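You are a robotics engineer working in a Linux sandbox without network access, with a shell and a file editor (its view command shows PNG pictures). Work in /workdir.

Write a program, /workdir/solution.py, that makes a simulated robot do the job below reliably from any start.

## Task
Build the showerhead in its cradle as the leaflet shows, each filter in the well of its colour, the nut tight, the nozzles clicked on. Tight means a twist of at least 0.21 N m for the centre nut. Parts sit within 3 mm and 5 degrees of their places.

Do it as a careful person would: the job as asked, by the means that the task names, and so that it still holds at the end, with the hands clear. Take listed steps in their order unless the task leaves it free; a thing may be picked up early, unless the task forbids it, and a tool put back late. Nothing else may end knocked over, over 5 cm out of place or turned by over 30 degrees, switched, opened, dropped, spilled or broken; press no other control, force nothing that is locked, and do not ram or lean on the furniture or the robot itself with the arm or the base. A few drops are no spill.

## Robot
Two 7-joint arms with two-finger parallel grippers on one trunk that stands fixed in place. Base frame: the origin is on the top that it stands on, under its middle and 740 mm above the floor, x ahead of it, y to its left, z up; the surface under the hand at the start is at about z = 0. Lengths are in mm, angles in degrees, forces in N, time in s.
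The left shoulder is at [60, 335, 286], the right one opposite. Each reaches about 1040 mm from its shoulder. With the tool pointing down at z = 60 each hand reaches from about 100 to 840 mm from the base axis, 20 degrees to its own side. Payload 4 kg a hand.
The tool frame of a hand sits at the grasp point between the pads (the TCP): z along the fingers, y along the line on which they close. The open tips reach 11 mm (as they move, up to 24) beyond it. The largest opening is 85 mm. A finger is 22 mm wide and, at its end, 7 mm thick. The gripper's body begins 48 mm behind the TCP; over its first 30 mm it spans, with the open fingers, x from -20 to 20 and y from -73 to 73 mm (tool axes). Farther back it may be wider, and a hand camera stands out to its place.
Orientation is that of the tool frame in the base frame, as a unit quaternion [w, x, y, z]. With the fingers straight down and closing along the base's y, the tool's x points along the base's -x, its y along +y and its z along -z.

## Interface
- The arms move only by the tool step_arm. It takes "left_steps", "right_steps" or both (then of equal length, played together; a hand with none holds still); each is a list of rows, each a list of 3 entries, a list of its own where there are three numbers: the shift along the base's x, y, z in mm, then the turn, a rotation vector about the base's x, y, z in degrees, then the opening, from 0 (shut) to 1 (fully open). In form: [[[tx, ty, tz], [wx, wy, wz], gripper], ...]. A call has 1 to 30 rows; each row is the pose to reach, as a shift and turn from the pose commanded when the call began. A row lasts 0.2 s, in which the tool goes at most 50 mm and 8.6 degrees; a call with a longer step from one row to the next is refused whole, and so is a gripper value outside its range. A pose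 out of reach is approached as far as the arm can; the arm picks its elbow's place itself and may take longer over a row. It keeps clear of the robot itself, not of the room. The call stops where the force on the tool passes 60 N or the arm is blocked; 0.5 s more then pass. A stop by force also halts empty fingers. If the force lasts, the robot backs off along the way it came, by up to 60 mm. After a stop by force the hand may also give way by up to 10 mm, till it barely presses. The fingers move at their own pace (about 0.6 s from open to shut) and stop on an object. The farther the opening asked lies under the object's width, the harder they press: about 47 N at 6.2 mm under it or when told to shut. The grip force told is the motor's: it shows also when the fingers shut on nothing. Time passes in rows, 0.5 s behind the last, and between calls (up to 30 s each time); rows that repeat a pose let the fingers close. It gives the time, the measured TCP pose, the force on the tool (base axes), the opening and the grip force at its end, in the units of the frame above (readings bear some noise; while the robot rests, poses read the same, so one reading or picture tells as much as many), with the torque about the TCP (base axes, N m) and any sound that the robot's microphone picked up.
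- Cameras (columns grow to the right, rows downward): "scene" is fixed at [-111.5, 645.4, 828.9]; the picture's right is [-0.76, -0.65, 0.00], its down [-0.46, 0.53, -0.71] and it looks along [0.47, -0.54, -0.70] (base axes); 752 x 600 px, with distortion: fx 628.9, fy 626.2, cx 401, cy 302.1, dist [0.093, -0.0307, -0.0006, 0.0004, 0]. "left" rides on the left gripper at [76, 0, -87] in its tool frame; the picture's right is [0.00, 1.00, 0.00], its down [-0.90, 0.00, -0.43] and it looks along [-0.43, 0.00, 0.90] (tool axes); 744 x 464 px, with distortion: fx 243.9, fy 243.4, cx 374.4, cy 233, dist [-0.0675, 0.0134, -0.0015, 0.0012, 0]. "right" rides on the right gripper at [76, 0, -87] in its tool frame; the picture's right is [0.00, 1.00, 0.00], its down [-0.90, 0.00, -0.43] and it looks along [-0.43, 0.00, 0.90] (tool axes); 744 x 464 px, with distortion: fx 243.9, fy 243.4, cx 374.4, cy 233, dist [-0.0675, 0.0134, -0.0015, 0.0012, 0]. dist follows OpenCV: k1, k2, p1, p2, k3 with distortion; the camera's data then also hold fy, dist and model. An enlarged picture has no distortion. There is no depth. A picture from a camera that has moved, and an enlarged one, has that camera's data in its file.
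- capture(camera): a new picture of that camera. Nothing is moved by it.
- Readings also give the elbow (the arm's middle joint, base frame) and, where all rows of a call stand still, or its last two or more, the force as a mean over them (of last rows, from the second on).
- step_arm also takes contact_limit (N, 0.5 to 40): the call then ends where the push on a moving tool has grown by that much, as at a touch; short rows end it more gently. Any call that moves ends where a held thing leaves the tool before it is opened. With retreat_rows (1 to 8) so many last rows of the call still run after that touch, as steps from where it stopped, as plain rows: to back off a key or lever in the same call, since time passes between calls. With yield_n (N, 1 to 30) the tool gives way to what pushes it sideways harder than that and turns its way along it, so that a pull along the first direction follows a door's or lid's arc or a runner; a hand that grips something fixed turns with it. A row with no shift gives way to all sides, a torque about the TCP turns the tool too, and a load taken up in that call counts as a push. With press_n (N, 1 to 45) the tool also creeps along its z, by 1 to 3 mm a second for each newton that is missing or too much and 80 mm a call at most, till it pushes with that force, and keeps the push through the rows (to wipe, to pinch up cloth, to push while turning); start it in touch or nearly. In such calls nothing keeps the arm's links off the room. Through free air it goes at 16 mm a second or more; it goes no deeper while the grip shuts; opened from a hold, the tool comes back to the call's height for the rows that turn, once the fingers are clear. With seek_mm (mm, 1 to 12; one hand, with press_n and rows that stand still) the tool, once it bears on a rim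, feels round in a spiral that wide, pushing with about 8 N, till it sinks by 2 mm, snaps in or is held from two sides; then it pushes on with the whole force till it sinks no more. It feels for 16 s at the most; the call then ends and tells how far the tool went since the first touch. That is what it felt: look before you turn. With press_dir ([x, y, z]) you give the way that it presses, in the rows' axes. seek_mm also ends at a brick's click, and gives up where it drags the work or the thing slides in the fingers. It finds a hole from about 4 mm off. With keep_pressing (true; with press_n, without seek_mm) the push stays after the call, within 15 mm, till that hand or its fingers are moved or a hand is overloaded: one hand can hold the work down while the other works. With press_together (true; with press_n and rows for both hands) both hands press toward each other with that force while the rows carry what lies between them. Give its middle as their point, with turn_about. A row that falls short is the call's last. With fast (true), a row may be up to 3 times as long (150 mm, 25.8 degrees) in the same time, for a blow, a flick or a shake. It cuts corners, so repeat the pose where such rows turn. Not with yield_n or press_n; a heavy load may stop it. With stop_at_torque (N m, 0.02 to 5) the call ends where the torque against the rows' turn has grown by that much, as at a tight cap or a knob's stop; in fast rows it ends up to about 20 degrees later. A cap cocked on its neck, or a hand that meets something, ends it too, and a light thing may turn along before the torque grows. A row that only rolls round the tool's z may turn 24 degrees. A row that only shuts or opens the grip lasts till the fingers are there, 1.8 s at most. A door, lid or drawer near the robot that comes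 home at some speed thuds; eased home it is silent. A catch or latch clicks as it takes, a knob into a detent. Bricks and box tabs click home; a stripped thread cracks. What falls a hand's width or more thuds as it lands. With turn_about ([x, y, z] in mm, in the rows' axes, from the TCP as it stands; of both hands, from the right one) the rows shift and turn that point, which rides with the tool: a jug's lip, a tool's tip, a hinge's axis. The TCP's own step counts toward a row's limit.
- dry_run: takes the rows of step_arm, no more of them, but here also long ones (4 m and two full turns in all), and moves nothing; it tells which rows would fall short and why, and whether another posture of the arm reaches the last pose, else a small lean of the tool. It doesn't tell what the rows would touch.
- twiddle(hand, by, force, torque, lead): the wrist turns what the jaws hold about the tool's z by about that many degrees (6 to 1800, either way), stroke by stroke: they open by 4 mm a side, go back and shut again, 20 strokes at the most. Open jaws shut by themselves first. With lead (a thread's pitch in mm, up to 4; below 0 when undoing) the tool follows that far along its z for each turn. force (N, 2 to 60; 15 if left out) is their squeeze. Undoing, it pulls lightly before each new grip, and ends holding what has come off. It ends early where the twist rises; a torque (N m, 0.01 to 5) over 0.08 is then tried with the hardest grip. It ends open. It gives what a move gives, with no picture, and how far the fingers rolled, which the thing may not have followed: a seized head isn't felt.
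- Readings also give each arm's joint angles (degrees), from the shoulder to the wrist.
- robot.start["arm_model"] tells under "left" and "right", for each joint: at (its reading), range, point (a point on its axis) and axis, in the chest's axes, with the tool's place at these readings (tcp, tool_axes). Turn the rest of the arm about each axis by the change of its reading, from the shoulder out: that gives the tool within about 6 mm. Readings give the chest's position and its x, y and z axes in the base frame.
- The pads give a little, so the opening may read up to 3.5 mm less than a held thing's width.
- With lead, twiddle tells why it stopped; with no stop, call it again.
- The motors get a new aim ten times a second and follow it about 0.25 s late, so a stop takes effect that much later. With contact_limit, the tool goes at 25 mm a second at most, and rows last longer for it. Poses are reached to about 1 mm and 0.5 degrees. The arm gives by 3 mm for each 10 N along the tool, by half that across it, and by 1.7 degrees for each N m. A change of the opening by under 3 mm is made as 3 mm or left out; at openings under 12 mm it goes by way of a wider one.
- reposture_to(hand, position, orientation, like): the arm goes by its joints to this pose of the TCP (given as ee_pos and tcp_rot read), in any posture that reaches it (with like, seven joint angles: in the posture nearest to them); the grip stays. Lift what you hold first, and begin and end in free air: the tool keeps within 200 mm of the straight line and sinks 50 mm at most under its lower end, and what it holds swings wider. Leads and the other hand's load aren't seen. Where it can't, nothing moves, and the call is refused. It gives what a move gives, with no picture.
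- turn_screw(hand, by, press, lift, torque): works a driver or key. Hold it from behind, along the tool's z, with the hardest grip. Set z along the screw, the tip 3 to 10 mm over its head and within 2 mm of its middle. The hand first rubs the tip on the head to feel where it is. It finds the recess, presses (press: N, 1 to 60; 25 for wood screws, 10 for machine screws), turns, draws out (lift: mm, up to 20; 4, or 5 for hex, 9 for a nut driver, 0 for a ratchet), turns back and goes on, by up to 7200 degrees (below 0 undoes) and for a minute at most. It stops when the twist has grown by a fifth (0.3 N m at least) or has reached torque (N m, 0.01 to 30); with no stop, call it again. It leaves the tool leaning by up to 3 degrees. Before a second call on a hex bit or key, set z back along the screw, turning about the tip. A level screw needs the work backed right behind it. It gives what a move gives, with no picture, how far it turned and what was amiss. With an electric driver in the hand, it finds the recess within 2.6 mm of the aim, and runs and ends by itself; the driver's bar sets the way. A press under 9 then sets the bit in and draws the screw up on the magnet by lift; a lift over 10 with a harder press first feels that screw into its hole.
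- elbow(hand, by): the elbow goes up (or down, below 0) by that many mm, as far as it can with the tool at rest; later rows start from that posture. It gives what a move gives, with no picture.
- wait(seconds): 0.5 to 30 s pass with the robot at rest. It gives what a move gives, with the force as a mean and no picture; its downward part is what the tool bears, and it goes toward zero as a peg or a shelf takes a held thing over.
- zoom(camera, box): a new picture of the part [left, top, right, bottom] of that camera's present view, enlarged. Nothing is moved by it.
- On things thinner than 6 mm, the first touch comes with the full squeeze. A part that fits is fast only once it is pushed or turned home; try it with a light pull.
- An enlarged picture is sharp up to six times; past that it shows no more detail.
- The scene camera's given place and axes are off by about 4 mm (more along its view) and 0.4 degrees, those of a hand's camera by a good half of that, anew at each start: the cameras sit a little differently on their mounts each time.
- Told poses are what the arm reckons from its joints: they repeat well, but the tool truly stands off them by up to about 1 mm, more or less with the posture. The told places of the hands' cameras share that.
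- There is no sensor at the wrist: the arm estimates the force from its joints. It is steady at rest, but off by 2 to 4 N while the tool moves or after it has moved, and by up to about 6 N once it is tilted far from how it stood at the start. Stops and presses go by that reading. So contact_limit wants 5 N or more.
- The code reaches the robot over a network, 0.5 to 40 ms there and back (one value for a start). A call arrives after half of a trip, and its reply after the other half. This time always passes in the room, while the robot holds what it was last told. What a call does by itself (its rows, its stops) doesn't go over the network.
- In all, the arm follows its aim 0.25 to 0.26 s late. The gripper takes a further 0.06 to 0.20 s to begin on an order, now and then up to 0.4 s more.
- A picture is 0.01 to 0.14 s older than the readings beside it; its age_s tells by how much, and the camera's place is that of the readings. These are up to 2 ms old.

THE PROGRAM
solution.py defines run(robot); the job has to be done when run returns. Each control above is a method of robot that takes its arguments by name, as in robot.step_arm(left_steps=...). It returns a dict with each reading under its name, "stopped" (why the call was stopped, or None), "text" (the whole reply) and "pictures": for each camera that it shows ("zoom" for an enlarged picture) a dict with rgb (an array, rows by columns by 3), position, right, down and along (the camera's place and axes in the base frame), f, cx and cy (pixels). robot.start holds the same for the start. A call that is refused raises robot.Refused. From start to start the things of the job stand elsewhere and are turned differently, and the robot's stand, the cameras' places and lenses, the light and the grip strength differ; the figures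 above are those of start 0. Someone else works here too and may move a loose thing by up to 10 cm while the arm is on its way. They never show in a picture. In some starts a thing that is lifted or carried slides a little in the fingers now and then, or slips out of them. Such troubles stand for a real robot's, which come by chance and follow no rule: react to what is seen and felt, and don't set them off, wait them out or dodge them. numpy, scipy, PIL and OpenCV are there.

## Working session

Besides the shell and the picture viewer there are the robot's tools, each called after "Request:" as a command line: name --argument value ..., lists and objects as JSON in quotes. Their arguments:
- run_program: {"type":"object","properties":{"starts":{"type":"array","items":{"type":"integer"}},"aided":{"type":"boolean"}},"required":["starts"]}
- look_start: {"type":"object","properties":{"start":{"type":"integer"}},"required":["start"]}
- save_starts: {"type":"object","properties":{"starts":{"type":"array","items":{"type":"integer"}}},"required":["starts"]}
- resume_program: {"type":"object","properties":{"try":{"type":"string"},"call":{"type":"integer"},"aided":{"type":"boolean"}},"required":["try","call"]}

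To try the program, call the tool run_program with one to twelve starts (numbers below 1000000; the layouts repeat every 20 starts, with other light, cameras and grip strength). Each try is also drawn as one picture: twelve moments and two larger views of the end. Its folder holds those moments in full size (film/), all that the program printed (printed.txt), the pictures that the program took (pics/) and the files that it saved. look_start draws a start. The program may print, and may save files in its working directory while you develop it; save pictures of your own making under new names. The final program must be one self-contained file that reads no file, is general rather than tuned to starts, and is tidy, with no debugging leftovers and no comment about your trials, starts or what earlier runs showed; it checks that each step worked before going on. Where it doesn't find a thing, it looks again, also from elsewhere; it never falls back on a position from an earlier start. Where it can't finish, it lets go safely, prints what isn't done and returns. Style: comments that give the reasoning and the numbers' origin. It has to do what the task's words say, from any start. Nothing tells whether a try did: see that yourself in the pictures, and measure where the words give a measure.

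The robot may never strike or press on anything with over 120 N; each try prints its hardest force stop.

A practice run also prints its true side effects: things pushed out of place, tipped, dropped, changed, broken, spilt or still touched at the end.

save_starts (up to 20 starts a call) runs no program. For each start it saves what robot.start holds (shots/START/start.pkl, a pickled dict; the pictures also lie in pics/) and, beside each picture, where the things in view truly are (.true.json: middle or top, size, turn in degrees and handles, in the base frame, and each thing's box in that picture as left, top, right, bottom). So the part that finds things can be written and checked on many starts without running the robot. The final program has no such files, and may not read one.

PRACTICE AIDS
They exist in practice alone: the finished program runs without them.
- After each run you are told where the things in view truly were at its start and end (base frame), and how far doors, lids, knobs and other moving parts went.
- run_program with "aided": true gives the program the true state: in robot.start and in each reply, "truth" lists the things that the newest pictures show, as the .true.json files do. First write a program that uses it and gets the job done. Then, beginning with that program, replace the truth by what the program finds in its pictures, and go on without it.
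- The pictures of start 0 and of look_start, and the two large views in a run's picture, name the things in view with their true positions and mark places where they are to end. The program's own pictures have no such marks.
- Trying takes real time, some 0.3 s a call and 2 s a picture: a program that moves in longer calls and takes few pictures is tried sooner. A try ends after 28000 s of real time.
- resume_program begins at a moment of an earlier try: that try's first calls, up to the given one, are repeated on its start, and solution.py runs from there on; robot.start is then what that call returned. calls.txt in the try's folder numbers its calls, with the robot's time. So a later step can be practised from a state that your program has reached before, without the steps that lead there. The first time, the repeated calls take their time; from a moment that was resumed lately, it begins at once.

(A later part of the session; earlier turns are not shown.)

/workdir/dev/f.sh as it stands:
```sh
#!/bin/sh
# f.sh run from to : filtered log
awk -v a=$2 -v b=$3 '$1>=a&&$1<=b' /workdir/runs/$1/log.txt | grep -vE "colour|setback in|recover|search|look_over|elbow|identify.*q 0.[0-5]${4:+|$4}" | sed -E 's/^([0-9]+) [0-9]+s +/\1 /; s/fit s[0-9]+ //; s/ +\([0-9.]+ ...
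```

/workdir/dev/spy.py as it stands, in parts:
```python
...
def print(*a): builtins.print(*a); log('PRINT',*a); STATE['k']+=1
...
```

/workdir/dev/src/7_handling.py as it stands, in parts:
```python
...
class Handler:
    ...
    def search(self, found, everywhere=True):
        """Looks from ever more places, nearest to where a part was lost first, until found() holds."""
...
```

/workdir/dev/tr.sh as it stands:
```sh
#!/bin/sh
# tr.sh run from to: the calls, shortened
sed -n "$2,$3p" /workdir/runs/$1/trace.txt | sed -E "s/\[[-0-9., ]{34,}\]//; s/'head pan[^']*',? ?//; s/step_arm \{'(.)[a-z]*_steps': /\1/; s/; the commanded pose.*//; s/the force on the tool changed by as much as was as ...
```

Request:
run_program --starts '[260,261,267,272,275,280,282,283,288,291,294,296]'

```text
start 260: the program ran to its end; ended at 697 s after 430 calls; force stops 0; side effects: spray jet5 is still touched; picture: runs/029_start260/film.png
truly, at the start (base frame, mm): post seal middle [246.0, 312.0, 12.0], turned -158.0 degrees; cotton filter middle [390.0, -132.0, 12.0], turned -128.0 degrees; carbon filter middle [338.0, 111.0, 12.0], turned -18.0 degrees; citrus filter middle [520.0, 209.0, 12.0], turned -79.0 degrees; mineral filter middle [181.0, -24.0, 12.0], turned 118.0 degrees; diffuser disc middle [381.0, 330.0, 8.0], turned -148.0 degrees; spray plate middle [531.0, -248.0, 18.0], turned -110.0 degrees; nozzle middle [86.0, 73.0, 8.0], turned -61.0 degrees; nozzle middle [198.0, -293.0, 8.0], turned 38.0 degrees; nozzle middle [255.0, -156.0, 8.0], turned 69.0 degrees; nozzle middle [369.0, -237.0, 8.0], turned -164.0 degrees; nozzle middle [256.0, -109.0, 8.0], turned 107.0 degrees; nozzle middle [349.0, -191.0, 8.0], turned 140.0 degrees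; centre nut middle [419.0, 153.0, 8.0], turned 113.0 degrees; showerhead body middle [394.0, 0.0, 48.0], turned -90.0 degrees; shower leaflet middle [666.0, 306.0, 133.0], turned -95.0 degrees
truly, at the end (base frame, mm): spray plate middle [320.0, 1.0, 56.0], turned -90.0 degrees; nozzle middle [86.0, 73.0, 8.0], turned -61.0 degrees; nozzle middle [198.0, -293.0, 8.0], turned 38.0 degrees; nozzle middle [320.0, 37.0, 71.0], turned 63.0 degrees; nozzle middle [369.0, -237.0, 8.0], turned -164.0 degrees; nozzle middle [351.0, 19.0, 70.0], turned 81.0 degrees; nozzle middle [255.0, 386.0, 305.0], turned 107.0 degrees; centre nut middle [319.0, 1.0, 81.0], turned 112.0 degrees
cotton filter: injected drop; trying again
carbon filter: the carbon filter is no longer where it was; trying again
mineral filter: injected drop; trying again
nozzle: injected drop; trying again
nozzle: the left arm fell short; trying again
Stopped, because the nozzle cannot be set down. Not fitted: nozzle, nozzle, nozzle, nozzle.

start 261: the program ran to its end; ended at 912 s after 628 calls; force stops 0; side effects: none; picture: runs/029_start261/film.png
truly, at the start (base frame, mm): post seal middle [312.0, 310.0, 12.0], turned -6.0 degrees; cotton filter middle [145.0, 159.0, 12.0], turned -29.0 degrees; carbon filter middle [301.0, 238.0, 12.0], turned 152.0 degrees; citrus filter middle [192.0, 247.0, 12.0], turned -36.0 degrees; mineral filter middle [312.0, 155.0, 12.0], turned 78.0 degrees; diffuser disc middle [283.0, 454.0, 8.0], turned 101.0 degrees; spray plate middle [390.0, -246.0, 18.0], turned 88.0 degrees; nozzle middle [134.0, 24.0, 8.0], turned 34.0 degrees; nozzle middle [349.0, -133.0, 8.0], turned 131.0 degrees; nozzle middle [204.0, -156.0, 8.0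], turned 148.0 degrees; nozzle middle [199.0, -84.0, 8.0], turned -153.0 degrees; nozzle middle [262.0, -150.0, 8.0], turned -176.0 degrees; nozzle middle [351.0, -339.0, 8.0], turned -83.0 degrees; centre nut middle [198.0, 41.0, 8.0], turned 81.0 degrees; showerhead body middle [394.0, 0.0, 48.0], turned -90.0 degrees; shower leaflet middle [537.0, 356.0, 133.0], turned -93.0 degrees
truly, at the end (base frame, mm): spray plate middle [321.0, 1.0, 55.0], turned 149.0 degrees; nozzle middle [352.0, 18.0, 71.0], turned 35.0 degrees; nozzle middle [321.0, 37.0, 70.0], turned 83.0 degrees; nozzle middle [289.0, -17.0, 70.0], turned -99.0 degrees; nozzle middle [320.0, -35.0, 70.0], turned -85.0 degrees; nozzle middle [290.0, 19.0, 70.0], turned 78.0 degrees; nozzle middle [351.0, -18.0, 70.0], turned -119.0 degrees; centre nut middle [320.0, 0.0, 81.0], turned -1.0 degrees; shower leaflet middle [537.0, 356.0, 133.0], turned -93.0 degrees
diffuser disc: injected drop; trying again
nozzle: injected drop; trying again
nozzle: injected drop; trying again
The showerhead is built.

start 267: the program ran to its end; ended at 1064 s after 738 calls; force stops 0; side effects: none; picture: runs/029_start267/film.png
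truly, at the start (base frame, mm): post seal middle [339.0, 369.0, 12.0], turned -75.0 degrees; cotton filter middle [398.0, 517.0, 12.0], turned -107.0 degrees; carbon filter middle [330.0, 266.0, 12.0], turned -124.0 degrees; citrus filter middle [423.0, 441.0, 12.0], turned 22.0 degrees; mineral filter middle [434.0, 346.0, 12.0], turned 124.0 degrees; diffuser disc middle [473.0, 239.0, 8.0], turned 149.0 degrees; spray plate middle [29.0, 174.0, 18.0], turned 160.0 degrees; nozzle middle [240.0, 308.0, 8.0], turned 34.0 degrees; nozzle middle [82.0, -63.0, 8.0], turned -128.0 degrees; nozzle middle [266.0, 279.0, 8.0], turned 125.0 degrees; nozzle middle [197.0, -113.0, 8.0], turned 40.0 degrees; nozzle middle [130.0, -202.0, 8.0], turned 167.0 degrees; nozzle middle [171.0, 193.0, 8.0], turned -127.0 degrees; centre nut middle [218.0, -47.0, 8.0], turned 83.0 degrees; showerhead body middle [350.0, 75.0, 48.0], turned -135.0 degrees; shower leaflet middle [725.0, 184.0, 133.0], turned -140.0 degrees
truly, at the end (base frame, mm): spray plate middle [297.0, 128.0, 56.0], turned 102.0 degrees; nozzle middle [290.0, 164.0, 70.0], turned -47.0 degrees; nozzle middle [270.0, 104.0, 70.0], turned -14.0 degrees; nozzle middle [324.0, 152.0, 70.0], turned -179.0 degrees; nozzle middle [263.0, 140.0, 70.0], turned 120.0 degrees; nozzle middle [304.0, 93.0, 70.0], turned 51.0 degrees; nozzle middle [331.0, 117.0, 71.0], turned 146.0 degrees; centre nut middle [297.0, 128.0, 81.0], turned 66.0 degrees; hose clips box middle [234.0, -559.0, 35.0], turned -131.0 degrees; showerhead body middle [349.0, 75.0, 48.0], turned -135.0 degrees
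post seal: injected drop; trying again
post seal: the post seal is no longer where it was; trying again
spray plate: injected drop; trying again
nozzle: the nozzle is no longer where it was; trying again
nozzle: injected drop; trying again
The showerhead is built.

start 272: the program ran to its end; ended at 400 s after 390 calls; force stops 0; side effects: none; picture: runs/029_start272/film.png
truly, at the start (base frame, mm): post seal middle [311.0, 311.0, 12.0], turned 18.0 degrees; cotton filter middle [485.0, 225.0, 12.0], turned -108.0 degrees; carbon filter middle [191.0, -61.0, 12.0], turned 46.0 degrees; citrus filter middle [87.0, 99.0, 12.0], turned -62.0 degrees; mineral filter middle [479.0, 99.0, 12.0], turned 76.0 degrees; diffuser disc middle [344.0, 120.0, 8.0], turned -86.0 degrees; spray plate middle [383.0, -276.0, 18.0], turned -172.0 degrees; nozzle middle [549.0, -261.0, 8.0], turned -65.0 degrees; nozzle middle [357.0, 29.0, 8.0], turned -107.0 degrees; nozzle middle [293.0, -231.0, 8.0], turned -88.0 degrees; nozzle middle [412.0, -493.0, 8.0], turned -94.0 degrees; nozzle middle [177.0, -396.0, 8.0], turned 42.0 degrees; nozzle middle [499.0, 14.0, 8.0], turned 102.0 degrees; centre nut middle [233.0, 23.0, 8.0], turned -126.0 degrees; shower leaflet middle [682.0, 188.0, 133.0], turned -102.0 degrees; showerhead body middle [394.0, -100.0, 48.0], turned -90.0 degrees
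truly, at the end (base frame, mm): post seal middle [321.0, -100.0, 30.0], turned -39.0 degrees; cotton filter middle [344.0, -122.0, 30.0], turned -78.0 degrees; carbon filter middle [297.0, -80.0, 34.0], turned -24.0 degrees; citrus filter middle [87.0, 99.0, 12.0], turned -62.0 degrees; mineral filter middle [479.0, 99.0, 12.0], turned 76.0 degrees; diffuser disc middle [344.0, 120.0, 8.0], turned -86.0 degrees; spray plate middle [383.0, -276.0, 18.0], turned -172.0 degrees; nozzle middle [549.0, -261.0, 8.0], turned -65.0 degrees; nozzle middle [357.0, 29.0, 8.0], turned -107.0 degrees; nozzle middle [293.0, -231.0, 8.0], turned -88.0 degrees; nozzle middle [412.0, -493.0, 8.0], turned -94.0 degrees; nozzle middle [177.0, -396.0, 8.0], turned 42.0 degrees; nozzle middle [499.0, 14.0, 8.0], turned 102.0 degrees; centre nut middle [233.0, 23.0, 8.0], turned -126.0 degrees; showerhead body middle [395.0, -100.0, 48.0], turned -90.0 degrees
carbon filter: injected drop; trying again
carbon filter: a finger met something beside the carbon filter; trying again
carbon filter: a finger met something beside the carbon filter; trying again
carbon filter: a finger met something beside the carbon filter; trying again
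carbon filter: a finger met something beside the carbon filter; trying again
carbon filter: a finger met something beside the carbon filter; trying again
carbon filter: a finger met something beside the carbon filter; trying again
carbon filter: a finger met something beside the carbon filter; trying again
carbon filter: a finger met something beside the carbon filter; trying again
carbon filter: a finger met something beside the carbon filter; trying again
carbon filter: a finger met something beside the carbon filter; trying again
carbon filter: a finger met something beside the carbon filter; trying again
Stopped, because the carbon filter would not go onto its seat. Not fitted: carbon filter, citrus filter, mineral filter, diffuser disc, spray plate, centre nut, nozzle, nozzle, nozzle, nozzle, nozzle, nozzle.

start 275: the program ran to its end; ended at 702 s after 385 calls; force stops 0; side effects: none; picture: runs/029_start275/film.png
truly, at the start (base frame, mm): post seal middle [272.0, 387.0, 12.0], turned 57.0 degrees; cotton filter middle [465.0, 405.0, 12.0], turned 12.0 degrees; carbon filter middle [471.0, 308.0, 12.0], turned 124.0 degrees; citrus filter middle [408.0, 463.0, 12.0], turned 44.0 degrees; mineral filter middle [412.0, 561.0, 12.0], turned 78.0 degrees; diffuser disc middle [643.0, 382.0, 8.0], turned -158.0 degrees; spray plate middle [245.0, -118.0, 18.0], turned 18.0 degrees; nozzle middle [402.0, -29.0, 8.0], turned 94.0 degrees; nozzle middle [496.0, 213.0, 8.0], turned 11.0 degrees; nozzle middle [188.0, 205.0, 8.0], turned 139.0 degrees; nozzle middle [388.0, 35.0, 8.0], turned -25.0 degrees; nozzle middle [219.0, 131.0, 8.0], turned -76.0 degrees; nozzle middle [531.0, 243.0, 8.0], turned 14.0 degrees; centre nut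 middle [309.0, 344.0, 8.0], turned -101.0 degrees; showerhead body middle [420.0, 145.0, 48.0], turned -135.0 degrees
truly, at the end (base frame, mm): spray plate middle [368.0, 197.0, 61.0], turned -12.0 degrees; nozzle middle [402.0, -29.0, 8.0], turned 94.0 degrees; nozzle middle [294.0, 102.0, 8.0], turned 119.0 degrees; nozzle middle [405.0, 190.0, 72.0], turned -151.0 degrees; nozzle middle [388.0, 35.0, 8.0], turned -25.0 degrees; nozzle middle [219.0, 131.0, 8.0], turned -76.0 degrees; nozzle middle [531.0, 243.0, 8.0], turned 14.0 degrees; centre nut middle [370.0, 199.0, 86.0], turned -133.0 degrees; hose clips box middle [304.0, -488.0, 35.0], turned -131.0 degrees; showerhead body middle [421.0, 146.0, 51.0], turned -132.0 degrees
nozzle: injected drop; trying again
nozzle: no hand can get to a free spot on the table; trying again
Stopped, because the nozzle cannot be set down. Not fitted: nozzle, nozzle, nozzle, nozzle, nozzle.

start 280: the program ran to its end; ended at 912 s after 626 calls; force stops 0; side effects: none; picture: runs/029_start280/film.png
truly, at the start (base frame, mm): post seal middle [246.0, 312.0, 12.0], turned -158.0 degrees; cotton filter middle [390.0, -132.0, 12.0], turned -128.0 degrees; carbon filter middle [338.0, 111.0, 12.0], turned -18.0 degrees; citrus filter middle [520.0, 209.0, 12.0], turned -79.0 degrees; mineral filter middle [181.0, -24.0, 12.0], turned 118.0 degrees; diffuser disc middle [381.0, 330.0, 8.0], turned -148.0 degrees; spray plate middle [531.0, -248.0, 18.0], turned -110.0 degrees; nozzle middle [86.0, 73.0, 8.0], turned -61.0 degrees; nozzle middle [255.0, -156.0, 8.0], turned 69.0 degrees; nozzle middle [369.0, -237.0, 8.0], turned -164.0 degrees; nozzle middle [256.0, -109.0, 8.0],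 turned 107.0 degrees; nozzle middle [349.0, -191.0, 8.0], turned 140.0 degrees; centre nut middle [419.0, 153.0, 8.0], turned 113.0 degrees; showerhead body middle [394.0, 0.0, 48.0], turned -90.0 degrees; shower leaflet middle [666.0, 306.0, 133.0], turned -95.0 degrees
truly, at the end (base frame, mm): spray plate middle [320.0, 0.0, 55.0], turned -89.0 degrees; nozzle middle [289.0, -19.0, 70.0], turned 149.0 degrees; nozzle middle [352.0, -18.0, 70.0], turned 101.0 degrees; nozzle middle [319.0, 36.0, 70.0], turned 69.0 degrees; nozzle middle [321.0, -36.0, 70.0], turned -71.0 degrees; nozzle middle [351.0, 18.0, 70.0], turned 92.0 degrees; nozzle middle [289.0, 17.0, 70.0], turned -136.0 degrees; centre nut middle [320.0, 0.0, 81.0], turned 89.0 degrees
cotton filter: the cotton filter was not between the fingers; trying again
spray plate: injected drop; trying again
spray plate: stopped in row 4 (right hand): the held thing left the tool; the commanded pose is now the measured one; trying again
centre nut: injected drop; trying again
nozzle: injected drop; trying again
nozzle: injected drop; trying again
nozzle: no hand can get to a free spot on the table; trying again
The showerhead is built.

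start 282: the program ran to its end; ended at 829 s after 570 calls; force stops 0; side effects: none; picture: runs/029_start282/film.png
truly, at the start (base frame, mm): post seal middle [254.0, -186.0, 12.0], turned 142.0 degrees; cotton filter middle [340.0, 370.0, 12.0], turned -20.0 degrees; carbon filter middle [233.0, 349.0, 12.0], turned -30.0 degrees; citrus filter middle [243.0, 186.0, 12.0], turned 62.0 degrees; mineral filter middle [194.0, 133.0, 12.0], turned -44.0 degrees; diffuser disc middle [380.0, 494.0, 8.0], turned -46.0 degrees; spray plate middle [345.0, -315.0, 18.0], turned 180.0 degrees; nozzle middle [370.0, -119.0, 8.0], turned -67.0 degrees; nozzle middle [272.0, -93.0, 8.0], turned 101.0 degrees; nozzle middle [172.0, -173.0, 8.0], turned -27.0 degrees; nozzle middle [205.0, 24.0, 8.0], turned 93.0 degrees; nozzle middle [538.0, -169.0, 8.0], turned 138.0 degrees; nozzle middle [221.0, -77.0, 8.0], turned 78.0 degrees; centre nut middle [481.0, -59.0, 8.0], turned -40.0 degrees; showerhead body middle [394.0, 50.0, 48.0], turned -90.0 degrees
truly, at the end (base frame, mm): spray plate middle [320.0, 50.0, 55.0], turned -149.0 degrees; nozzle middle [289.0, 31.0, 70.0], turned -6.0 degrees; nozzle middle [319.0, 86.0, 70.0], turned 17.0 degrees; nozzle middle [320.0, 14.0, 70.0], turned -116.0 degrees; nozzle middle [351.0, 68.0, 70.0], turned 155.0 degrees; nozzle middle [351.0, 32.0, 70.0], turned -107.0 degrees; nozzle middle [288.0, 67.0, 70.0], turned 155.0 degrees; centre nut middle [320.0, 49.0, 81.0], turned 45.0 degrees; shower leaflet middle [634.0, 398.0, 133.0], turned -88.0 degrees
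post seal: the post seal was not between the fingers; trying again
spray plate: injected drop; trying again
centre nut: injected drop; trying again
The showerhead is built.

start 283: the program ran to its end; ended at 1883 s after 857 calls; force stops 0; side effects: none; picture: runs/029_start283/film.png
truly, at the start (base frame, mm): post seal middle [191.0, 133.0, 12.0], turned -47.0 degrees; cotton filter middle [164.0, 332.0, 12.0], turned 106.0 degrees; carbon filter middle [162.0, 80.0, 12.0], turned 169.0 degrees; citrus filter middle [357.0, 263.0, 12.0], turned -87.0 degrees; mineral filter middle [502.0, 169.0, 12.0], turned 145.0 degrees; diffuser disc middle [414.0, 389.0, 8.0], turned 53.0 degrees; spray plate middle [353.0, -258.0, 18.0], turned -40.0 degrees; nozzle middle [281.0, 109.0, 8.0], turned -154.0 degrees; nozzle middle [197.0, -197.0, 8.0], turned -179.0 degrees; nozzle middle [193.0, -51.0, 8.0], turned -134.0 degrees; nozzle middle [385.0, -112.0, 8.0], turned 20.0 degrees; nozzle middle [405.0, 177.0, 8.0], turned 175.0 degrees; nozzle middle [335.0, 112.0, 8.0], turned 124.0 degrees; centre nut middle [126.0, 217.0, 8.0], turned -131.0 degrees; showerhead body middle [394.0, 0.0, 48.0], turned -90.0 degrees; shower leaflet middle [685.0, 290.0, 133.0], turned -85.0 degrees
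truly, at the end (base frame, mm): spray plate middle [321.0, 0.0, 56.0], turned -30.0 degrees; nozzle middle [281.0, 109.0, 8.0], turned -154.0 degrees; nozzle middle [197.0, -197.0, 8.0], turned -179.0 degrees; nozzle middle [193.0, -51.0, 8.0], turned -134.0 degrees; nozzle middle [385.0, -112.0, 8.0], turned 20.0 degrees; nozzle middle [405.0, 177.0, 8.0], turned 175.0 degrees; nozzle middle [335.0, 112.0, 8.0], turned 124.0 degrees; centre nut middle [308.0, 22.0, 75.0], turned -147.0 degrees
post seal: injected drop; trying again
carbon filter: injected drop; trying again
mineral filter: injected drop; trying again
centre nut: injected drop; trying again
centre nut: the centre nut is no longer where it was; trying again
centre nut: the centre nut is no longer where it was; trying again
Stopped, because the centre nut is nowhere to be seen. Not fitted: centre nut, nozzle, nozzle, nozzle, nozzle, nozzle, nozzle.

start 288: the program ran to its end; ended at 903 s after 601 calls; force stops 0; side effects: none; picture: runs/029_start288/film.png
truly, at the start (base frame, mm): post seal middle [356.0, -17.0, 12.0], turned 24.0 degrees; cotton filter middle [436.0, 323.0, 12.0], turned -164.0 degrees; carbon filter middle [168.0, 369.0, 12.0], turned 16.0 degrees; citrus filter middle [462.0, -37.0, 12.0], turned -151.0 degrees; mineral filter middle [354.0, 274.0, 12.0], turned 151.0 degrees; diffuser disc middle [416.0, 456.0, 8.0], turned -90.0 degrees; spray plate middle [426.0, -185.0, 18.0], turned 169.0 degrees; nozzle middle [103.0, -81.0, 8.0], turned -175.0 degrees; nozzle middle [75.0, -179.0, 8.0], turned 92.0 degrees; nozzle middle [543.0, -47.0, 8.0], turned -39.0 degrees; nozzle middle [289.0, -36.0, 8.0], turned -40.0 degrees; nozzle middle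 [304.0, -91.0, 8.0], turned 0.0 degrees; nozzle middle [300.0, 226.0, 8.0], turned 117.0 degrees; centre nut middle [248.0, 345.0, 8.0], turned -161.0 degrees; showerhead body middle [394.0, 100.0, 48.0], turned -90.0 degrees; shower leaflet middle [618.0, 416.0, 133.0], turned -78.0 degrees
truly, at the end (base frame, mm): post seal middle [320.0, 100.0, 30.0], turned 91.0 degrees; cotton filter middle [344.0, 78.0, 30.0], turned -166.0 degrees; carbon filter middle [344.0, 123.0, 30.0], turned 27.0 degrees; citrus filter middle [299.0, 123.0, 30.0], turned 164.0 degrees; mineral filter middle [298.0, 77.0, 30.0], turned 12.0 degrees; diffuser disc middle [321.0, 100.0, 50.0], turned -133.0 degrees; spray plate middle [321.0, 100.0, 55.0], turned 150.0 degrees; nozzle middle [289.0, 82.0, 70.0], turned -141.0 degrees; nozzle middle [352.0, 82.0, 70.0], turned -131.0 degrees; nozzle middle [321.0, 64.0, 70.0], turned -140.0 degrees; nozzle middle [320.0, 136.0, 70.0], turned -95.0 degrees; nozzle middle [289.0, 118.0, 70.0], turned 81.0 degrees; nozzle middle [352.0, 118.0, 70.0], turned -175.0 degrees; centre nut middle [320.0, 100.0, 81.0], turned 144.0 degrees; shower leaflet middle [618.0, 416.0, 133.0], turned -78.0 degrees; showerhead body middle [395.0, 100.0, 48.0], turned -90.0 degrees
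post seal: injected drop; trying again
mineral filter: injected drop; trying again
mineral filter: a finger met something beside the mineral filter; trying again
The showerhead is built.

start 291: the program ran to its end; ended at 1001 s after 444 calls; force stops 0; side effects: none; picture: runs/029_start291/film.png
truly, at the start (base frame, mm): post seal middle [238.0, 161.0, 12.0], turned 156.0 degrees; cotton filter middle [406.0, 225.0, 12.0], turned -58.0 degrees; carbon filter middle [383.0, 172.0, 12.0], turned 121.0 degrees; citrus filter middle [222.0, -178.0, 12.0], turned 163.0 degrees; mineral filter middle [163.0, 50.0, 12.0], turned 20.0 degrees; diffuser disc middle [298.0, 265.0, 8.0], turned 3.0 degrees; spray plate middle [375.0, -249.0, 18.0], turned 67.0 degrees; nozzle middle [244.0, -354.0, 8.0], turned 40.0 degrees; nozzle middle [119.0, -198.0, 8.0], turned -29.0 degrees; nozzle middle [218.0, 16.0, 8.0], turned 140.0 degrees; nozzle middle [187.0, -67.0, 8.0], turned -123.0 degrees; nozzle middle [241.0, -231.0, 8.0], turned 98.0 degrees; nozzle middle [189.0, -249.0, 8.0], turned 66.0 degrees; centre nut middle [397.0, 77.0, 8.0], turned -32.0 degrees; showerhead body middle [394.0, -50.0, 48.0], turned -90.0 degrees; shower leaflet middle [690.0, 219.0, 133.0], turned -99.0 degrees
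truly, at the end (base frame, mm): post seal middle [318.0, -27.0, 42.0], turned 137.0 degrees; cotton filter middle [406.0, 225.0, 12.0], turned -58.0 degrees; carbon filter middle [383.0, 172.0, 12.0], turned 121.0 degrees; citrus filter middle [222.0, -178.0, 12.0], turned 163.0 degrees; mineral filter middle [163.0, 50.0, 12.0], turned 20.0 degrees; diffuser disc middle [298.0, 265.0, 8.0], turned 3.0 degrees; spray plate middle [375.0, -249.0, 18.0], turned 67.0 degrees; nozzle middle [244.0, -354.0, 8.0], turned 40.0 degrees; nozzle middle [119.0, -198.0, 8.0], turned -29.0 degrees; nozzle middle [218.0, 16.0, 8.0], turned 140.0 degrees; nozzle middle [187.0, -67.0, 8.0], turned -123.0 degrees; nozzle middle [241.0, -231.0, 8.0], turned 98.0 degrees; nozzle middle [189.0, -249.0, 8.0], turned 66.0 degrees; centre nut middle [397.0, 77.0, 8.0], turned -32.0 degrees
post seal: injected drop; trying again
post seal: the right arm fell short; trying again
post seal: the post seal was not between the fingers; trying again
post seal: the post seal was not between the fingers; trying again
post seal: the post seal was not between the fingers; trying again
post seal: the post seal was not between the fingers; trying again
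post seal: the post seal was not between the fingers; trying again
post seal: the post seal was not between the fingers; trying again
post seal: a finger met something beside the post seal; trying again
post seal: the post seal was not between the fingers; trying again
post seal: a finger met something beside the post seal; trying again
post seal: the showerhead cannot be made out; trying again
Stopped, because the post seal would not go onto its seat. Not fitted: post seal, cotton filter, carbon filter, citrus filter, mineral filter, diffuser disc, spray plate, centre nut, nozzle, nozzle, nozzle, nozzle, nozzle, nozzle.

start 294: the program ran to its end; ended at 1124 s after 400 calls; force stops 0; side effects: none; picture: runs/029_start294/film.png
truly, at the start (base frame, mm): post seal middle [145.0, 231.0, 12.0], turned 118.0 degrees; cotton filter middle [330.0, 213.0, 12.0], turned 61.0 degrees; carbon filter middle [397.0, 290.0, 12.0], turned 36.0 degrees; citrus filter middle [203.0, 187.0, 12.0], turned -1.0 degrees; mineral filter middle [240.0, 291.0, 12.0], turned 60.0 degrees; diffuser disc middle [312.0, 401.0, 8.0], turned 51.0 degrees; spray plate middle [286.0, -136.0, 18.0], turned 3.0 degrees; nozzle middle [512.0, -71.0, 8.0], turned 47.0 degrees; nozzle middle [209.0, 74.0, 8.0], turned -48.0 degrees; nozzle middle [119.0, 25.0, 8.0], turned -112.0 degrees; nozzle middle [417.0, -29.0, 8.0], turned -18.0 degrees; nozzle middle [116.0, -134.0, 8.0], turned -13.0 degrees; nozzle middle [443.0, -73.0, 8.0], turned -171.0 degrees; centre nut middle [336.0, 286.0, 8.0], turned -79.0 degrees; shower leaflet middle [683.0, 363.0, 133.0], turned -81.0 degrees; showerhead body middle [394.0, 100.0, 48.0], turned -90.0 degrees
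truly, at the end (base frame, mm): post seal middle [320.0, 100.0, 30.0], turned 9.0 degrees; cotton filter middle [445.0, -44.0, 12.0], turned -24.0 degrees; carbon filter middle [397.0, 290.0, 12.0], turned 36.0 degrees; citrus filter middle [200.0, 189.0, 12.0], turned -2.0 degrees; mineral filter middle [240.0, 291.0, 12.0], turned 60.0 degrees; diffuser disc middle [312.0, 401.0, 8.0], turned 51.0 degrees; spray plate middle [286.0, -136.0, 18.0], turned 3.0 degrees; nozzle middle [512.0, -71.0, 8.0], turned 47.0 degrees; nozzle middle [209.0, 74.0, 8.0], turned -48.0 degrees; nozzle middle [119.0, 25.0, 8.0], turned -112.0 degrees; nozzle middle [417.0, -29.0, 8.0], turned -18.0 degrees; nozzle middle [116.0, -134.0, 8.0], turned -13.0 degrees; nozzle middle [443.0, -73.0, 8.0], turned -171.0 degrees; centre nut middle [336.0, 286.0, 8.0], turned -79.0 degrees; showerhead body middle [394.0, 100.0, 48.0], turned -90.0 degrees
post seal: injected drop; trying again
cotton filter: injected drop; trying again
Stopped, because the cotton filter is nowhere to be seen. Not fitted: cotton filter, carbon filter, citrus filter, mineral filter, diffuser disc, spray plate, centre nut, nozzle, nozzle, nozzle, nozzle, nozzle, nozzle.

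start 296: the program ran to its end; ended at 984 s after 645 calls; force stops 0; side effects: none; picture: runs/029_start296/film.png
truly, at the start (base frame, mm): post seal middle [283.0, 350.0, 12.0], turned 7.0 degrees; cotton filter middle [171.0, 231.0, 12.0], turned 58.0 degrees; carbon filter middle [355.0, 206.0, 12.0], turned -98.0 degrees; citrus filter middle [239.0, -39.0, 12.0], turned -12.0 degrees; mineral filter middle [284.0, 280.0, 12.0], turned -145.0 degrees; diffuser disc middle [371.0, 324.0, 8.0], turned 90.0 degrees; spray plate middle [222.0, -310.0, 18.0], turned 54.0 degrees; nozzle middle [388.0, -62.0, 8.0], turned 14.0 degrees; nozzle middle [440.0, 3.0, 8.0], turned -21.0 degrees; nozzle middle [262.0, -133.0, 8.0], turned -37.0 degrees; nozzle middle [332.0, -223.0, 8.0], turned 79.0 degrees; nozzle middle [168.0, -77.0, 8.0], turned -141.0 degrees; nozzle middle [393.0, -16.0, 8.0], turned -68.0 degrees; centre nut middle [402.0, 470.0, 8.0], turned 152.0 degrees; showerhead body middle [394.0, 100.0, 48.0], turned -90.0 degrees; shower leaflet middle [645.0, 443.0, 133.0], turned -101.0 degrees
truly, at the end (base frame, mm): spray plate middle [320.0, 101.0, 56.0], turned 89.0 degrees; nozzle middle [289.0, 119.0, 70.0], turned 66.0 degrees; nozzle middle [320.0, 137.0, 70.0], turned -14.0 degrees; nozzle middle [351.0, 82.0, 70.0], turned 12.0 degrees; nozzle middle [319.0, 65.0, 70.0], turned 42.0 degrees; nozzle middle [288.0, 83.0, 70.0], turned 38.0 degrees; nozzle middle [351.0, 118.0, 70.0], turned -2.0 degrees; centre nut middle [320.0, 100.0, 81.0], turned 90.0 degrees; showerhead body middle [394.0, 100.0, 48.0], turned -90.0 degrees
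cotton filter: injected drop; trying again
citrus filter: the citrus filter is no longer where it was; trying again
nozzle: injected drop; trying again
nozzle: injected drop; trying again
The showerhead is built.
```

```bash
cd /workdir/dev; last(){ grep INJECT ../runs/029_start$1/log.txt | tail -1 | cut -d' ' -f1; }; echo == 260; n=$(last 260); ./f.sh 029_start260 $n 999 'identify' | head -30;  echo == 275; n=$(last 275); ./f.sh 029_start275 $n 999 | head -24
```

```text
== 260
393 INJECT nozzle row 4 of 10 [ 318. -108. 75.]
395 PRINT nozzle: injected drop
398 chose a place to look from left cost 0.4 pinch 0 tilt 0 head -45 open 85 [280. -52. 190.] failed 0
400 take nozzle
403 chose it left cost 40.5 pinch 33 tilt 45 head -36 open 38 [ 221. -146. 25.] failed 0
404 look_closely NOZZLE [ 234.1 -156. 14.1] tilt 179.9 yaw -154.1 q 0.74
404 look_closely NOZZLE [ 234. -155.9 1.4] tilt 0.7 yaw -168.9 q 0.56
406 touch 10 [220.5, -146.7, 24.6] 38.4
408 insert nozzle
408 set_down
416 PRINT nozzle: the left arm fell short
418 measure_grip NOZZLE [ 235.2 -138. 75.8] tilt 113.3 yaw 89.7 q 0.63 grip [ 7.9 0.1 15.3] swing -138.3
418 set_down
418 set_down
418 set_down
418 PRINT Stopped, because the nozzle cannot be set down. Not fitted: nozzle, nozzle, nozzle, nozzle.
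420 measure_grip NOZZLE [ 235.2 -138. 75.7] tilt 113.4 yaw 96.0 q 0.62 grip [ 8. 0.1 15.1] swing -138.3
420 measure_grip NOZZLE [ 235.2 -138. 75.7] tilt 113.4 yaw 96.0 q 0.62 grip [ 8. 0.1 15.1] swing -138.3
420 set_down
420 set_down
420 set_down
== 275
351 INJECT nozzle row 5 of 8 [394. 178. 104.]
353 PRINT nozzle: injected drop
355 chose a place to look from left cost 0.8 pinch 0 tilt 0 head 0 open 85 [320. 167. 190.] failed 0
357 identify NOZZLE [355.7 165.3 61.8] tilt 0.1 yaw 30.2 q 0.88
359 chose the showerhead left cost 0.4 pinch 0 tilt 0 head 0 open 85 [328. 198. 165.] failed 0
360 measure_carrier PLATE [367.3 198.8 37.4] tilt 0.1 yaw -14.7 q 0.71
361 look_closely NOZZLE [355.7 165. 61.9] tilt 0.1 yaw 30.2 q 0.94
361 look_closely NOZZLE [355.6 165. 75.3] tilt 179.9 yaw 65.3 q 0.53
361 take nozzle
363 chose it left cost 43.8 pinch 0 tilt 0 head 30 open 38 [356. 165. 89.] failed 0
364 look_closely NOZZLE [355.6 165.1 62.2] tilt 0.2 yaw 30.2 q 0.91
364 look_closely NOZZLE [355.6 165. 75.5] tilt 179.8 yaw 60.5 q 0.50
366 touch 10 [355.1, 164.9, 88.7] 37.9
368 insert nozzle
370 chose the showerhead left cost 1.1 pinch 0 tilt 0 head 45 open 0 [393. 224. 89.] failed 0
371 measure_grip NOZZLE [330. 156.1 131.1] tilt 3.2 yaw 17.2 q 0.28 grip [ 3. -0.1 20.8] swing 3.3
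371 measure_grip NOZZLE [335.2 161.1 133.6] tilt 28.0 yaw 52.3 q 0.41 grip [10.2 0.1 18.4] swing 28.3
371 set_down
371 PRINT nozzle: no hand can get to a free spot on the table
372 measure_grip NOZZLE [336. 162. 135.5] tilt 28.1 yaw 53.5 q 0.44 grip [11.4 0.1 16.2] swing 28.3
372 measure_grip NOZZLE [334.8 160.3 136.7] tilt 39.0 yaw 59.3 q 0.41 grip [ 9.4 0.5 15. ] swing 39.2
372 set_down
372 set_down
372 set_down
```

```bash
cd /workdir/dev; grep -E "measure_carrier PLATE|check (PLATE|NOZ)" ../runs/029_start275/log.txt | cut -c1-120; W=260 ./tr.sh 029_start260 408 417;  grep -E "^41[0-7] " ../runs/029_start260/trace.txt | grep -oE "\[(-?[0-9.]+, ){6}-?[0-9.]+\]"
```

```text
213 265s  fit s0213 check PLATE [368.1 197.9  38. ] tilt 0.2 yaw -11.8 q 0.70  (0.5s)
224 278s  fit s0224 measure_carrier PLATE [367.9 198.4  38.1] tilt 0.1 yaw -11.7 q 0.69  (4.9s)
274 497s  fit s0274 measure_carrier PLATE [367.3 199.7  37.3] tilt 0.1 yaw -7.7 q 0.69  (3.5s)
308 585s  fit s0308 measure_carrier PLATE [367.5 198.6  37.5] tilt 0.1 yaw -14.7 q 0.69  (3.6s)
321 607s  fit s0321 measure_carrier PLATE [367.6 198.2  37.4] tilt 0.1 yaw -14.5 q 0.68  (3.4s)
328 617s  fit s0328 check NOZZLE [402.3 190.1  67.9] tilt 0.1 yaw 34.3 q 0.89  (0.3s)
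339 630s  fit s0339 check NOZZLE [402.2 189.4  62.8] tilt 0.3 yaw 26.5 q 0.88  (0.2s)
360 667s  fit s0360 measure_carrier PLATE [367.3 198.8  37.4] tilt 0.1 yaw -14.7 q 0.71  (0.4s)
408 l(3, [-6.9, 5.0, 8.5], 0, 0.0)} -> 666.9 [213.5, -141.4, 32.9] [-0.8, 0.1, -0.4] 18.4 46.9 
409 dry_run {'left_steps': (16, [39.9, 7.2, -5.9], [105.8, -56.2, -118.6], 0.0)} -> ['every row is in reach']
410 elbow {'hand': 'left', 'by': 200} -> 670.7 [213.7, -141.6, 33.1] [-1.4, 0.2, -0.4] 18.4 46.4  ['left hand out of reach, approached as far as the arm can: row 1']
411 l(5, [4.8, 0.9, 40.1], [7.8, 7.6, -19.6], 0.0)} -> 672.3 [218.4, -139.7, 73.0] [-0.7, 1.2, -1.1] 18.4 46.8 
412 l(5, [7.9, 1.3, -0.0], [17.3, 5.6, -32.5], 0.0)} -> 673.8 [226.2, -138.8, 72.9] [1.1, -1.4, 0.0] 18.4 47.0 
413 l(5, [8.0, 1.4, 0.0], [17.6, -4.7, -32.5], 0.0)} -> 675.4 [233.9, -137.9, 72.7] [0.4, -0.6, -0.7] 18.4 46.8 
414 l(5, [8.1, 1.6, 0.1], [12.3, -13.4, -32.5], 0.0)} -> 676.9 [242.0, -136.4, 73.3] [-0.2, -0.2, -0.7] 18.4 46.2 
415 elbow {'hand': 'left', 'by': 200} -> 678.1 [242.1, -136.5, 73.5] [1.1, -0.5, -0.4] 18.4 46.3  ['left hand out of reach, approached as far as the arm can: row 1']
416 l(5, [8.0, 1.6, -0.1], [3.0, -18.0, -32.5], 0.0)} -> 679.1 [244.6, -135.6, 73.1] [-0.5, 0.4, 1.1] 18.4 46.9  ["left hand out of reach, approached as far as the arm can: row 2 (row 2: the arm would meet the robot's body; short by 1.0 mm and 4.0 degrees)"]
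417 l(3, [-12.2, -3.4, 27.2], 0, 0.0)} -> 680.2 [235.8, -138.4, 92.9] [0.2, -0.5, -0.4] 18.4 47.2  ["left hand out of reach, approached as far as the arm can: row 3 (row 3: the arm would meet the robot's body; short by 9.0 mm and 0.0 degrees)"]
[83.8, 49.8, -13.6, 125.9, 115.3, 51.5, -167.1]
[69.6, 36.1, -13.6, 127.6, 125.6, 25.7, -145.3]
[76.5, 35.2, 13.9, 111.4, 142.5, -23.5, -124.3]
[86.7, 43.2, 26.2, 93.4, 159.0, -49.3, -111.5]
[104.6, 50.4, 42.3, 91.1, 165.0, -51.6, -89.5]
[99.3, 47.7, 32.4, 90.9, 174.7, -50.5, -97.7]
[106.3, 49.1, 38.5, 94.6, 175.6, -45.3, -91.5]
[107.8, 47.4, 39.6, 93.6, 175.9, -48.4, -91.8]
```

```bash
cd /workdir/dev; cat > seal2.py <<'E'
import glob,re,sys
for d in sorted(glob.glob('../runs/%s*'%sys.argv[1])):
    seq=[]
    for l in open(d+'/trace.txt'):
        m=re.search(r"\(2, \[-?0.0, -?0.0, -?0.0\], \[.*?\], ([0-9.]+)\)\} -> \S+ \[.*?\] \[.*?\] (\S+) (\S+)",l)
        if m and 15.5<float(m.group(1))<23.5: seq.append('/'.join(m.groups())); n=l.split()[0]
        elif not m and seq: print(d[-3:],n,*seq); seq=[]
E
python3 seal2.py 029 | cut -c1-200; ./f.sh 029_start291 45 130 'identify|measure_grip' | head -24; ./f.sh 029_start272 150 215 'identify|q 0.[0-4]' | head -24
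```

```text
260 66 21.4/21.6/0.0 21.0/20.8/0.2 20.6/20.8/0.0 20.2/20.8/0.1 19.8/20.0/1.7
260 86 21.4/20.8/0.0 21.0/20.8/0.1 20.6/20.8/0.1 20.2/20.4/1.3
261 44 21.4/22.0/0.2 21.0/21.2/1.0
267 45 21.4/22.0/0.0 21.0/21.2/1.6
267 50 21.0/21.2/0.1
267 69 21.4/21.6/0.0 21.0/20.4/0.1 20.6/20.4/0.1 20.2/20.4/0.1 19.8/20.0/0.9
267 92 21.4/21.6/0.0 21.0/20.8/0.1 20.6/20.8/0.0 20.2/20.8/0.1 19.8/20.4/1.5
267 126 21.4/20.8/0.0 21.0/20.8/0.1 20.6/20.8/0.1 20.2/20.4/0.8 19.8/20.4/0.0 19.4/19.6/1.6
267 157 21.4/21.6/0.0 21.0/20.4/0.0 20.6/20.4/0.0 20.2/20.8/0.1 19.8/20.0/1.5
267 193 21.4/21.6/0.0 21.0/20.4/0.0 20.6/20.4/0.1 20.2/20.4/0.1 19.8/20.0/1.4
267 216 21.4/20.8/0.1 21.0/20.8/0.1 20.6/20.8/0.1 20.2/20.4/1.3
267 246 21.4/21.2/0.0 21.0/21.2/0.1 20.6/20.4/0.3 20.2/20.4/0.1 19.8/20.4/0.0 19.4/19.6/1.0
272 52 21.4/20.9/0.1 21.0/20.9/0.1 20.6/20.9/0.0 20.2/20.4/1.4
275 45 21.4/22.1/0.3 21.0/21.1/0.9
275 59 21.4/21.6/0.9
275 283 18.0/18.4/0.0
280 65 21.4/22.1/0.1 21.0/20.7/0.1 20.6/20.7/0.1 20.2/20.0/1.4
280 83 21.4/21.2/0.0 21.0/21.2/0.1 20.6/20.5/1.3
282 62 21.4/21.4/0.0 21.0/20.8/0.0 20.6/20.8/0.1 20.2/20.8/0.0 19.8/19.5/0.1 19.4/19.5/0.0 19.0/18.8/0.1 18.6/18.8/0.2 23.2/23.8/0.1 18.2/18.8/0.0 22.8/22.8/0.1 17.8/17.5/0.1
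282 74 21.4/21.4/0.9
283 51 21.4/21.6/0.1 21.0/20.9/1.5
283 56 21.0/20.9/0.1
283 81 21.4/21.1/0.2 21.0/21.1/0.1 20.6/20.5/0.1 20.2/20.5/0.0 19.8/20.0/0.9
283 106 21.4/21.6/0.1 21.0/20.9/0.1 20.6/20.9/0.0 20.2/20.9/0.0 19.8/20.5/1.7
283 128 21.4/21.6/0.6 21.0/21.6/0.3 20.6/20.9/2.0
288 53 21.4/21.8/0.0 21.0/20.8/0.1 20.6/20.8/0.0 20.2/20.8/0.0 19.8/19.8/1.8
288 58 19.8/19.8/0.0
288 87 21.4/21.8/0.0 21.0/20.5/0.0 20.6/20.5/0.1 20.2/20.5/0.0 19.8/19.8/1.6
288 118 21.4/21.8/0.2 21.0/20.8/0.1 20.6/20.8/0.1 20.2/20.5/2.2 20.6/20.5/0.2 20.2/20.5/0.0 19.8/20.5/0.1 19.4/19.5/1.5
288 138 21.4/22.1/0.2 21.0/21.1/0.9
291 48 21.4/21.7/0.9
291 53 21.4/21.7/0.1
291 76 21.4/26.0/15.6 21.8/26.4/16.3 22.2/23.2/1.7
291 112 21.4/31.9/41.0 21.8/31.9/40.7 22.2/31.9/40.3 22.6/31.9/40.1 23.0/31.9/40.0 23.4/31.9/40.0
291 156 21.4/31.9/40.3 21.8/31.9/40.2 22.2/31.9/40.4 22.6/31.9/40.1 23.0/31.9/40.4 23.4/31.9/40.1
291 199 21.4/31.9/40.4 21.8/31.9/40.1 22.2/31.9/40.2 22.6/31.9/39.9 23.0/31.9/40.5 23.4/31.9/40.8
291 248 21.4/31.9/41.3 21.8/31.9/40.3 22.2/31.9/40.3 22.6/31.9/40.1 23.0/31.9/39.8 23.4/31.9/40.2
291 293 21.4/31.9/40.8 21.8/31.9/40.6 22.2/31.9/41.1 22.6/31.9/40.0 23.0/31.9/40.1 23.4/31.9/39.9
291 346 21.4/31.9/41.9 21.8/31.9/39.9 22.2/31.9/40.7 22.6/31.9/39.6 23.0/31.9/40.2 23.4/31.9/40.3
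291 406 21.4/33.2/42.1 21.8/32.5/39.4 22.2/31.9/39.9 22.6/31.9/39.1 23.0/31.9/39.5 23.4/31.9/39.8
294 53 21.4/21.6/0.0 21.0/21.6/0.1 20.6/20.8/1.1
294 58 20.6/20.8/0.0
294 94 21.4/20.8/0.0 21.0/20.8/0.0 20.6/20.8/0.0 20.2/20.4/1.4
294 117 21.4/21.2/0.1 21.0/21.2/0.1 20.6/20.4/0.9
294 142 21.4/21.2/0.1 21.0/21.2/0.1 20.6/20.8/1.4
296 47 21.4/21.5/0.7 21.0/21.2/1.0
296 67 21.4/21.2/0.6 21.0/21.5/0.8 20.6/20.9/0.5 20.2/21.2/0.9
45 look_closely SEAL [237.9 161.1 0.6] tilt 0.1 yaw 4.4 q 0.92
47 touch 10 [238.1, 160.2, 36.3] 40.5
49 insert post seal
51 INJECT post seal row 6 of 8 [306. -14. 96.]
53 PRINT post seal: injected drop
55 chose a place to look from right cost 0.1 pinch 0 tilt 0 head 45 open 85 [291. -77. 190.] failed 0
63 chose the showerhead right cost 0.0 pinch 0 tilt 0 head 45 open 85 [292. -77. 165.] failed 0
64 measure_carrier BODY [320. -50.2 -0.2] tilt 0.1 yaw 0.1 q 0.86
65 look_closely SEAL [312.9 -31.3 25.7] tilt 42.0 yaw -19.9 q 0.85
65 take post seal
68 chose it right cost 112.2 pinch 0 tilt 42 head 9 open 40 [336. -37. 52.] failed 0
69 look_closely SEAL [313.1 -31.1 25.4] tilt 42.2 yaw -19.9 q 0.92
71 touch 10 [337.1, -37.1, 53.3] 40.5
77 PRINT post seal: the right arm fell short
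81 chose a place to look from right cost 0.2 pinch 0 tilt 0 head 45 open 85 [320. -69. 190.] failed 0
90 chose the showerhead right cost 0.1 pinch 0 tilt 0 head 45 open 85 [292. -79. 165.] failed 0
91 measure_carrier BODY [318.9 -50.1 -0.5] tilt 0.1 yaw -0.3 q 0.86
92 look_closely SEAL [309.8 -30.9 25.6] tilt 49.9 yaw -26.6 q 0.88
92 look_closely SEAL [310.9 -45.8 21.3] tilt 50.1 yaw 64.1 q 0.24
92 take post seal
98 chose it right cost 112.8 pinch 0 tilt 49 head 165 open 40 [336. -38. 49.] failed 0
99 look_closely SEAL [309.9 -30.9 26.1] tilt 49.8 yaw -33.7 q 0.87
99 look_closely SEAL [323.9 -47.9 23.3] tilt 49.7 yaw 63.6 q 0.34
101 touch 10 [336.6, -38.7, 50.1] 40.5
168 chose it right cost 201.8 pinch 60 tilt 32 head 79 open 42 [296. -70. 50.] failed 2
169 look_closely FILTER [300.8 -69.3 28.5] tilt 59.1 yaw -129.3 q 0.80
171 touch 10 C [293.7, -62.9, 58.1] 42.0
171 PRINT carbon filter: a finger met something beside the carbon filter
172 take carbon filter
190 chose it left cost 202.7 pinch 60 tilt 33 head 260 open 42 [296. -69. 50.] failed 1
191 look_closely FILTER [301. -71.2 27.8] tilt 57.8 yaw -126.7 q 0.80
193 touch 10 C [294.0, -63.5, 58.0] 42.0
193 PRINT carbon filter: a finger met something beside the carbon filter
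194 take carbon filter
203 chose it right cost 180.5 pinch 27 tilt 37 head 55 open 42 [298. -96. 54.] failed 0
204 look_closely FILTER [300.3 -71.1 28.1] tilt 57.2 yaw -124.7 q 0.89
206 touch 10 C [297.2, -112.3, 74.9] 41.6
206 PRINT carbon filter: a finger met something beside the carbon filter
207 take carbon filter
```

```bash
cd /workdir/dev; last(){ grep INJECT ../runs/029_start$1/log.txt | tail -1 | cut -d' ' -f1; }; n=$(last 283); ./f.sh 029_start283 $n 9999 'place to look' | head -24;  echo == 294; n=$(last 294); ./f.sh 029_start294 $n 999 | head -22; grep -E "identify FILTER \[ ?4[2-6][0-9.]* +-[2-7][0-9]\." ../runs/029_start294/log.txt | cut -c1-110 | head; n=$(last 280); ./f.sh 029_start280 $n $((n+40)) 'identify' | head -14
```

```text
422 INJECT centre nut row 8 of 10 [297. 27. 89.]
424 PRINT centre nut: injected drop
441 identify NUT [250.3 -40.7 15.4] tilt 94.4 yaw 121.9 q 0.71
509 identify NUT [275.9 -70.7 16.6] tilt 105.0 yaw -90.0 q 0.66
510 identify NUT [278.4 69.7 11.6] tilt 97.2 yaw 134.9 q 0.65
516 identify NUT [467.2 35.4 65.4] tilt 43.3 yaw -0.2 q 0.73
518 chose the showerhead right cost 0.4 pinch 0 tilt 0 head 45 open 85 [292. -29. 165.] failed 0
519 measure_carrier PLATE [321.1 -0.6 37.9] tilt 0.1 yaw 30.1 q 0.67
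520 look_closely NUT [467.2 35.4 65.4] tilt 43.3 yaw -0.2 q 0.00
520 look_closely NUT [478.2 35.4 77.1] tilt 136.7 yaw -0.2 q 0.00
520 take centre nut
523 chose it right cost 32.2 pinch 30 tilt 12 head 11 open 46 [476. 32. 94.] failed 0
524 look_closely NUT [460.1 29.6 63.9] tilt 42.1 yaw 1.9 q 0.12
524 look_closely NUT [480. 32.2 85.7] tilt 138.3 yaw -2.0 q 0.13
524 PRINT centre nut: the centre nut is no longer where it was
530 identify NUT [464.4 21.1 -5.6] tilt 78.8 yaw -55.1 q 0.61
532 identify NUT [432.7 29.2 109.4] tilt 79.5 yaw -56.2 q 0.64
534 identify NUT [491.3 29.1 109.6] tilt 79.4 yaw -126.2 q 0.67
610 identify NUT [273.7 68.4 25.5] tilt 105.1 yaw 64.6 q 0.60
611 identify NUT [251.2 -47.3 26.3] tilt 113.0 yaw -179.8 q 0.60
621 identify NUT [550.7 -31. 19.3] tilt 77.0 yaw -179.7 q 0.66
622 identify NUT [239.9 -57.8 17.4] tilt 137.5 yaw 178.4 q 0.66
623 identify NUT [225.5 57.7 4.5] tilt 137.5 yaw -177.9 q 0.70
631 identify NUT [271.6 48.5 -6.5] tilt 101.9 yaw 31.3 q 0.60
== 294
185 INJECT cotton filter row 11 of 20 [340. 100. 121.]
186 HEARD thud
187 PRINT cotton filter: injected drop
189 chose a place to look from right cost 0.8 pinch 0 tilt 0 head 90 open 85 [342. 50. 190.] failed 0
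194 identify FILTER [482.7 88.2 39. ] tilt 98.3 yaw -36.7 q 0.68
197 identify FILTER [451.2 88.3 39.2] tilt 98.3 yaw -32.5 q 0.68
198 identify FILTER [451.3 112.2 36.4] tilt 81.7 yaw -76.4 q 0.66
200 chose a place to look from right cost 0.4 pinch 0 tilt 0 head 90 open 85 [282. 90. 250.] failed 0
202 identify FILTER [366.8 28.9 20.8] tilt 113.1 yaw -68.2 q 0.68
204 identify FILTER [294. 131. 91.1] tilt 166.3 yaw 148.9 q 0.62
206 identify FILTER [480.6 115.2 41.8] tilt 80.4 yaw -35.6 q 0.79
208 identify FILTER [287.3 54.7 22.1] tilt 86.5 yaw 128.6 q 0.82
211 chose a place to look from right cost 0.4 pinch 0 tilt 0 head 45 open 85 [342. -28. 280.] failed 0
216 chose a place to look from left cost 3.6 pinch 0 tilt 0 head 0 open 85 [330. 250. 280.] failed 0
219 chose a place to look from left cost 0.6 pinch 0 tilt 0 head -45 open 85 [122. 28. 280.] failed 0
222 chose a place to look from left cost 2.9 pinch 0 tilt 0 head -45 open 85 [562. 28. 280.] failed 0
230 chose a place to look from right cost 3.6 pinch 0 tilt 0 head 0 open 85 [ 330. -250. 280.] failed 0
239 chose a place to look from left cost 3.5 pinch 0 tilt 0 head 0 open 85 [330. 500. 280.] failed 0
247 chose a place to look from right cost 3.4 pinch 0 tilt 0 head 0 open 85 [ 550. -250. 280.] failed 0
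255 chose a place to look from left cost 3.9 pinch 0 tilt 0 head 45 open 85 [122. 472. 280.] failed 0
263 chose a place to look from right cost 3.5 pinch 0 tilt 0 head 0 open 85 [ 330. -500. 280.] failed 0
266 chose a place to look from right cost 0.9 pinch 0 tilt 0 head -45 open 85 [ 122. -472. 280.] failed 0
5 0s  fit s0005 identify FILTER [442.2 -60.9  23.5] tilt 180.0 yaw -170.2 q 0.18  (0.2s)
464 INJECT nozzle row 1 of 11 [ 349. -192. 46.]
466 PRINT nozzle: injected drop
469 chose a place to look from left cost 0.4 pinch 0 tilt 0 head 270 open 85 [ 339. -127. 190.] failed 0
471 take nozzle
473 chose it left cost 0.3 pinch 0 tilt 0 head 270 open 38 [ 342. -169. 27.] failed 0
474 look_closely NOZZLE [ 342.2 -169.4 0.4] tilt 0.0 yaw -23.0 q 0.84
474 look_closely NOZZLE [ 342.2 -169.5 14.1] tilt 179.9 yaw 3.7 q 0.51
476 touch 10 [342.5, -169.7, 27.3] 38.4
478 insert nozzle
480 chose the showerhead left cost 0.9 pinch 0 tilt 0 head -29 open 0 [289. 17. 89.] failed 0
481 measure_grip NOZZLE [267.4 29.6 127.4] tilt 0.2 yaw 37.4 q 0.74 grip [-0.9 0.1 22.7] swing -0.2
481 set_down
483 chose a free spot on the table left cost 0.3 pinch 0 tilt 0 head -60 open 0 [191. 19. 23.] failed 0
484 measure_grip NOZZLE [189.6 19.7 15. ] tilt 0.3 yaw 6.7 q 0.75 grip [-0.6 0. 20.2] swing -0.5
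```

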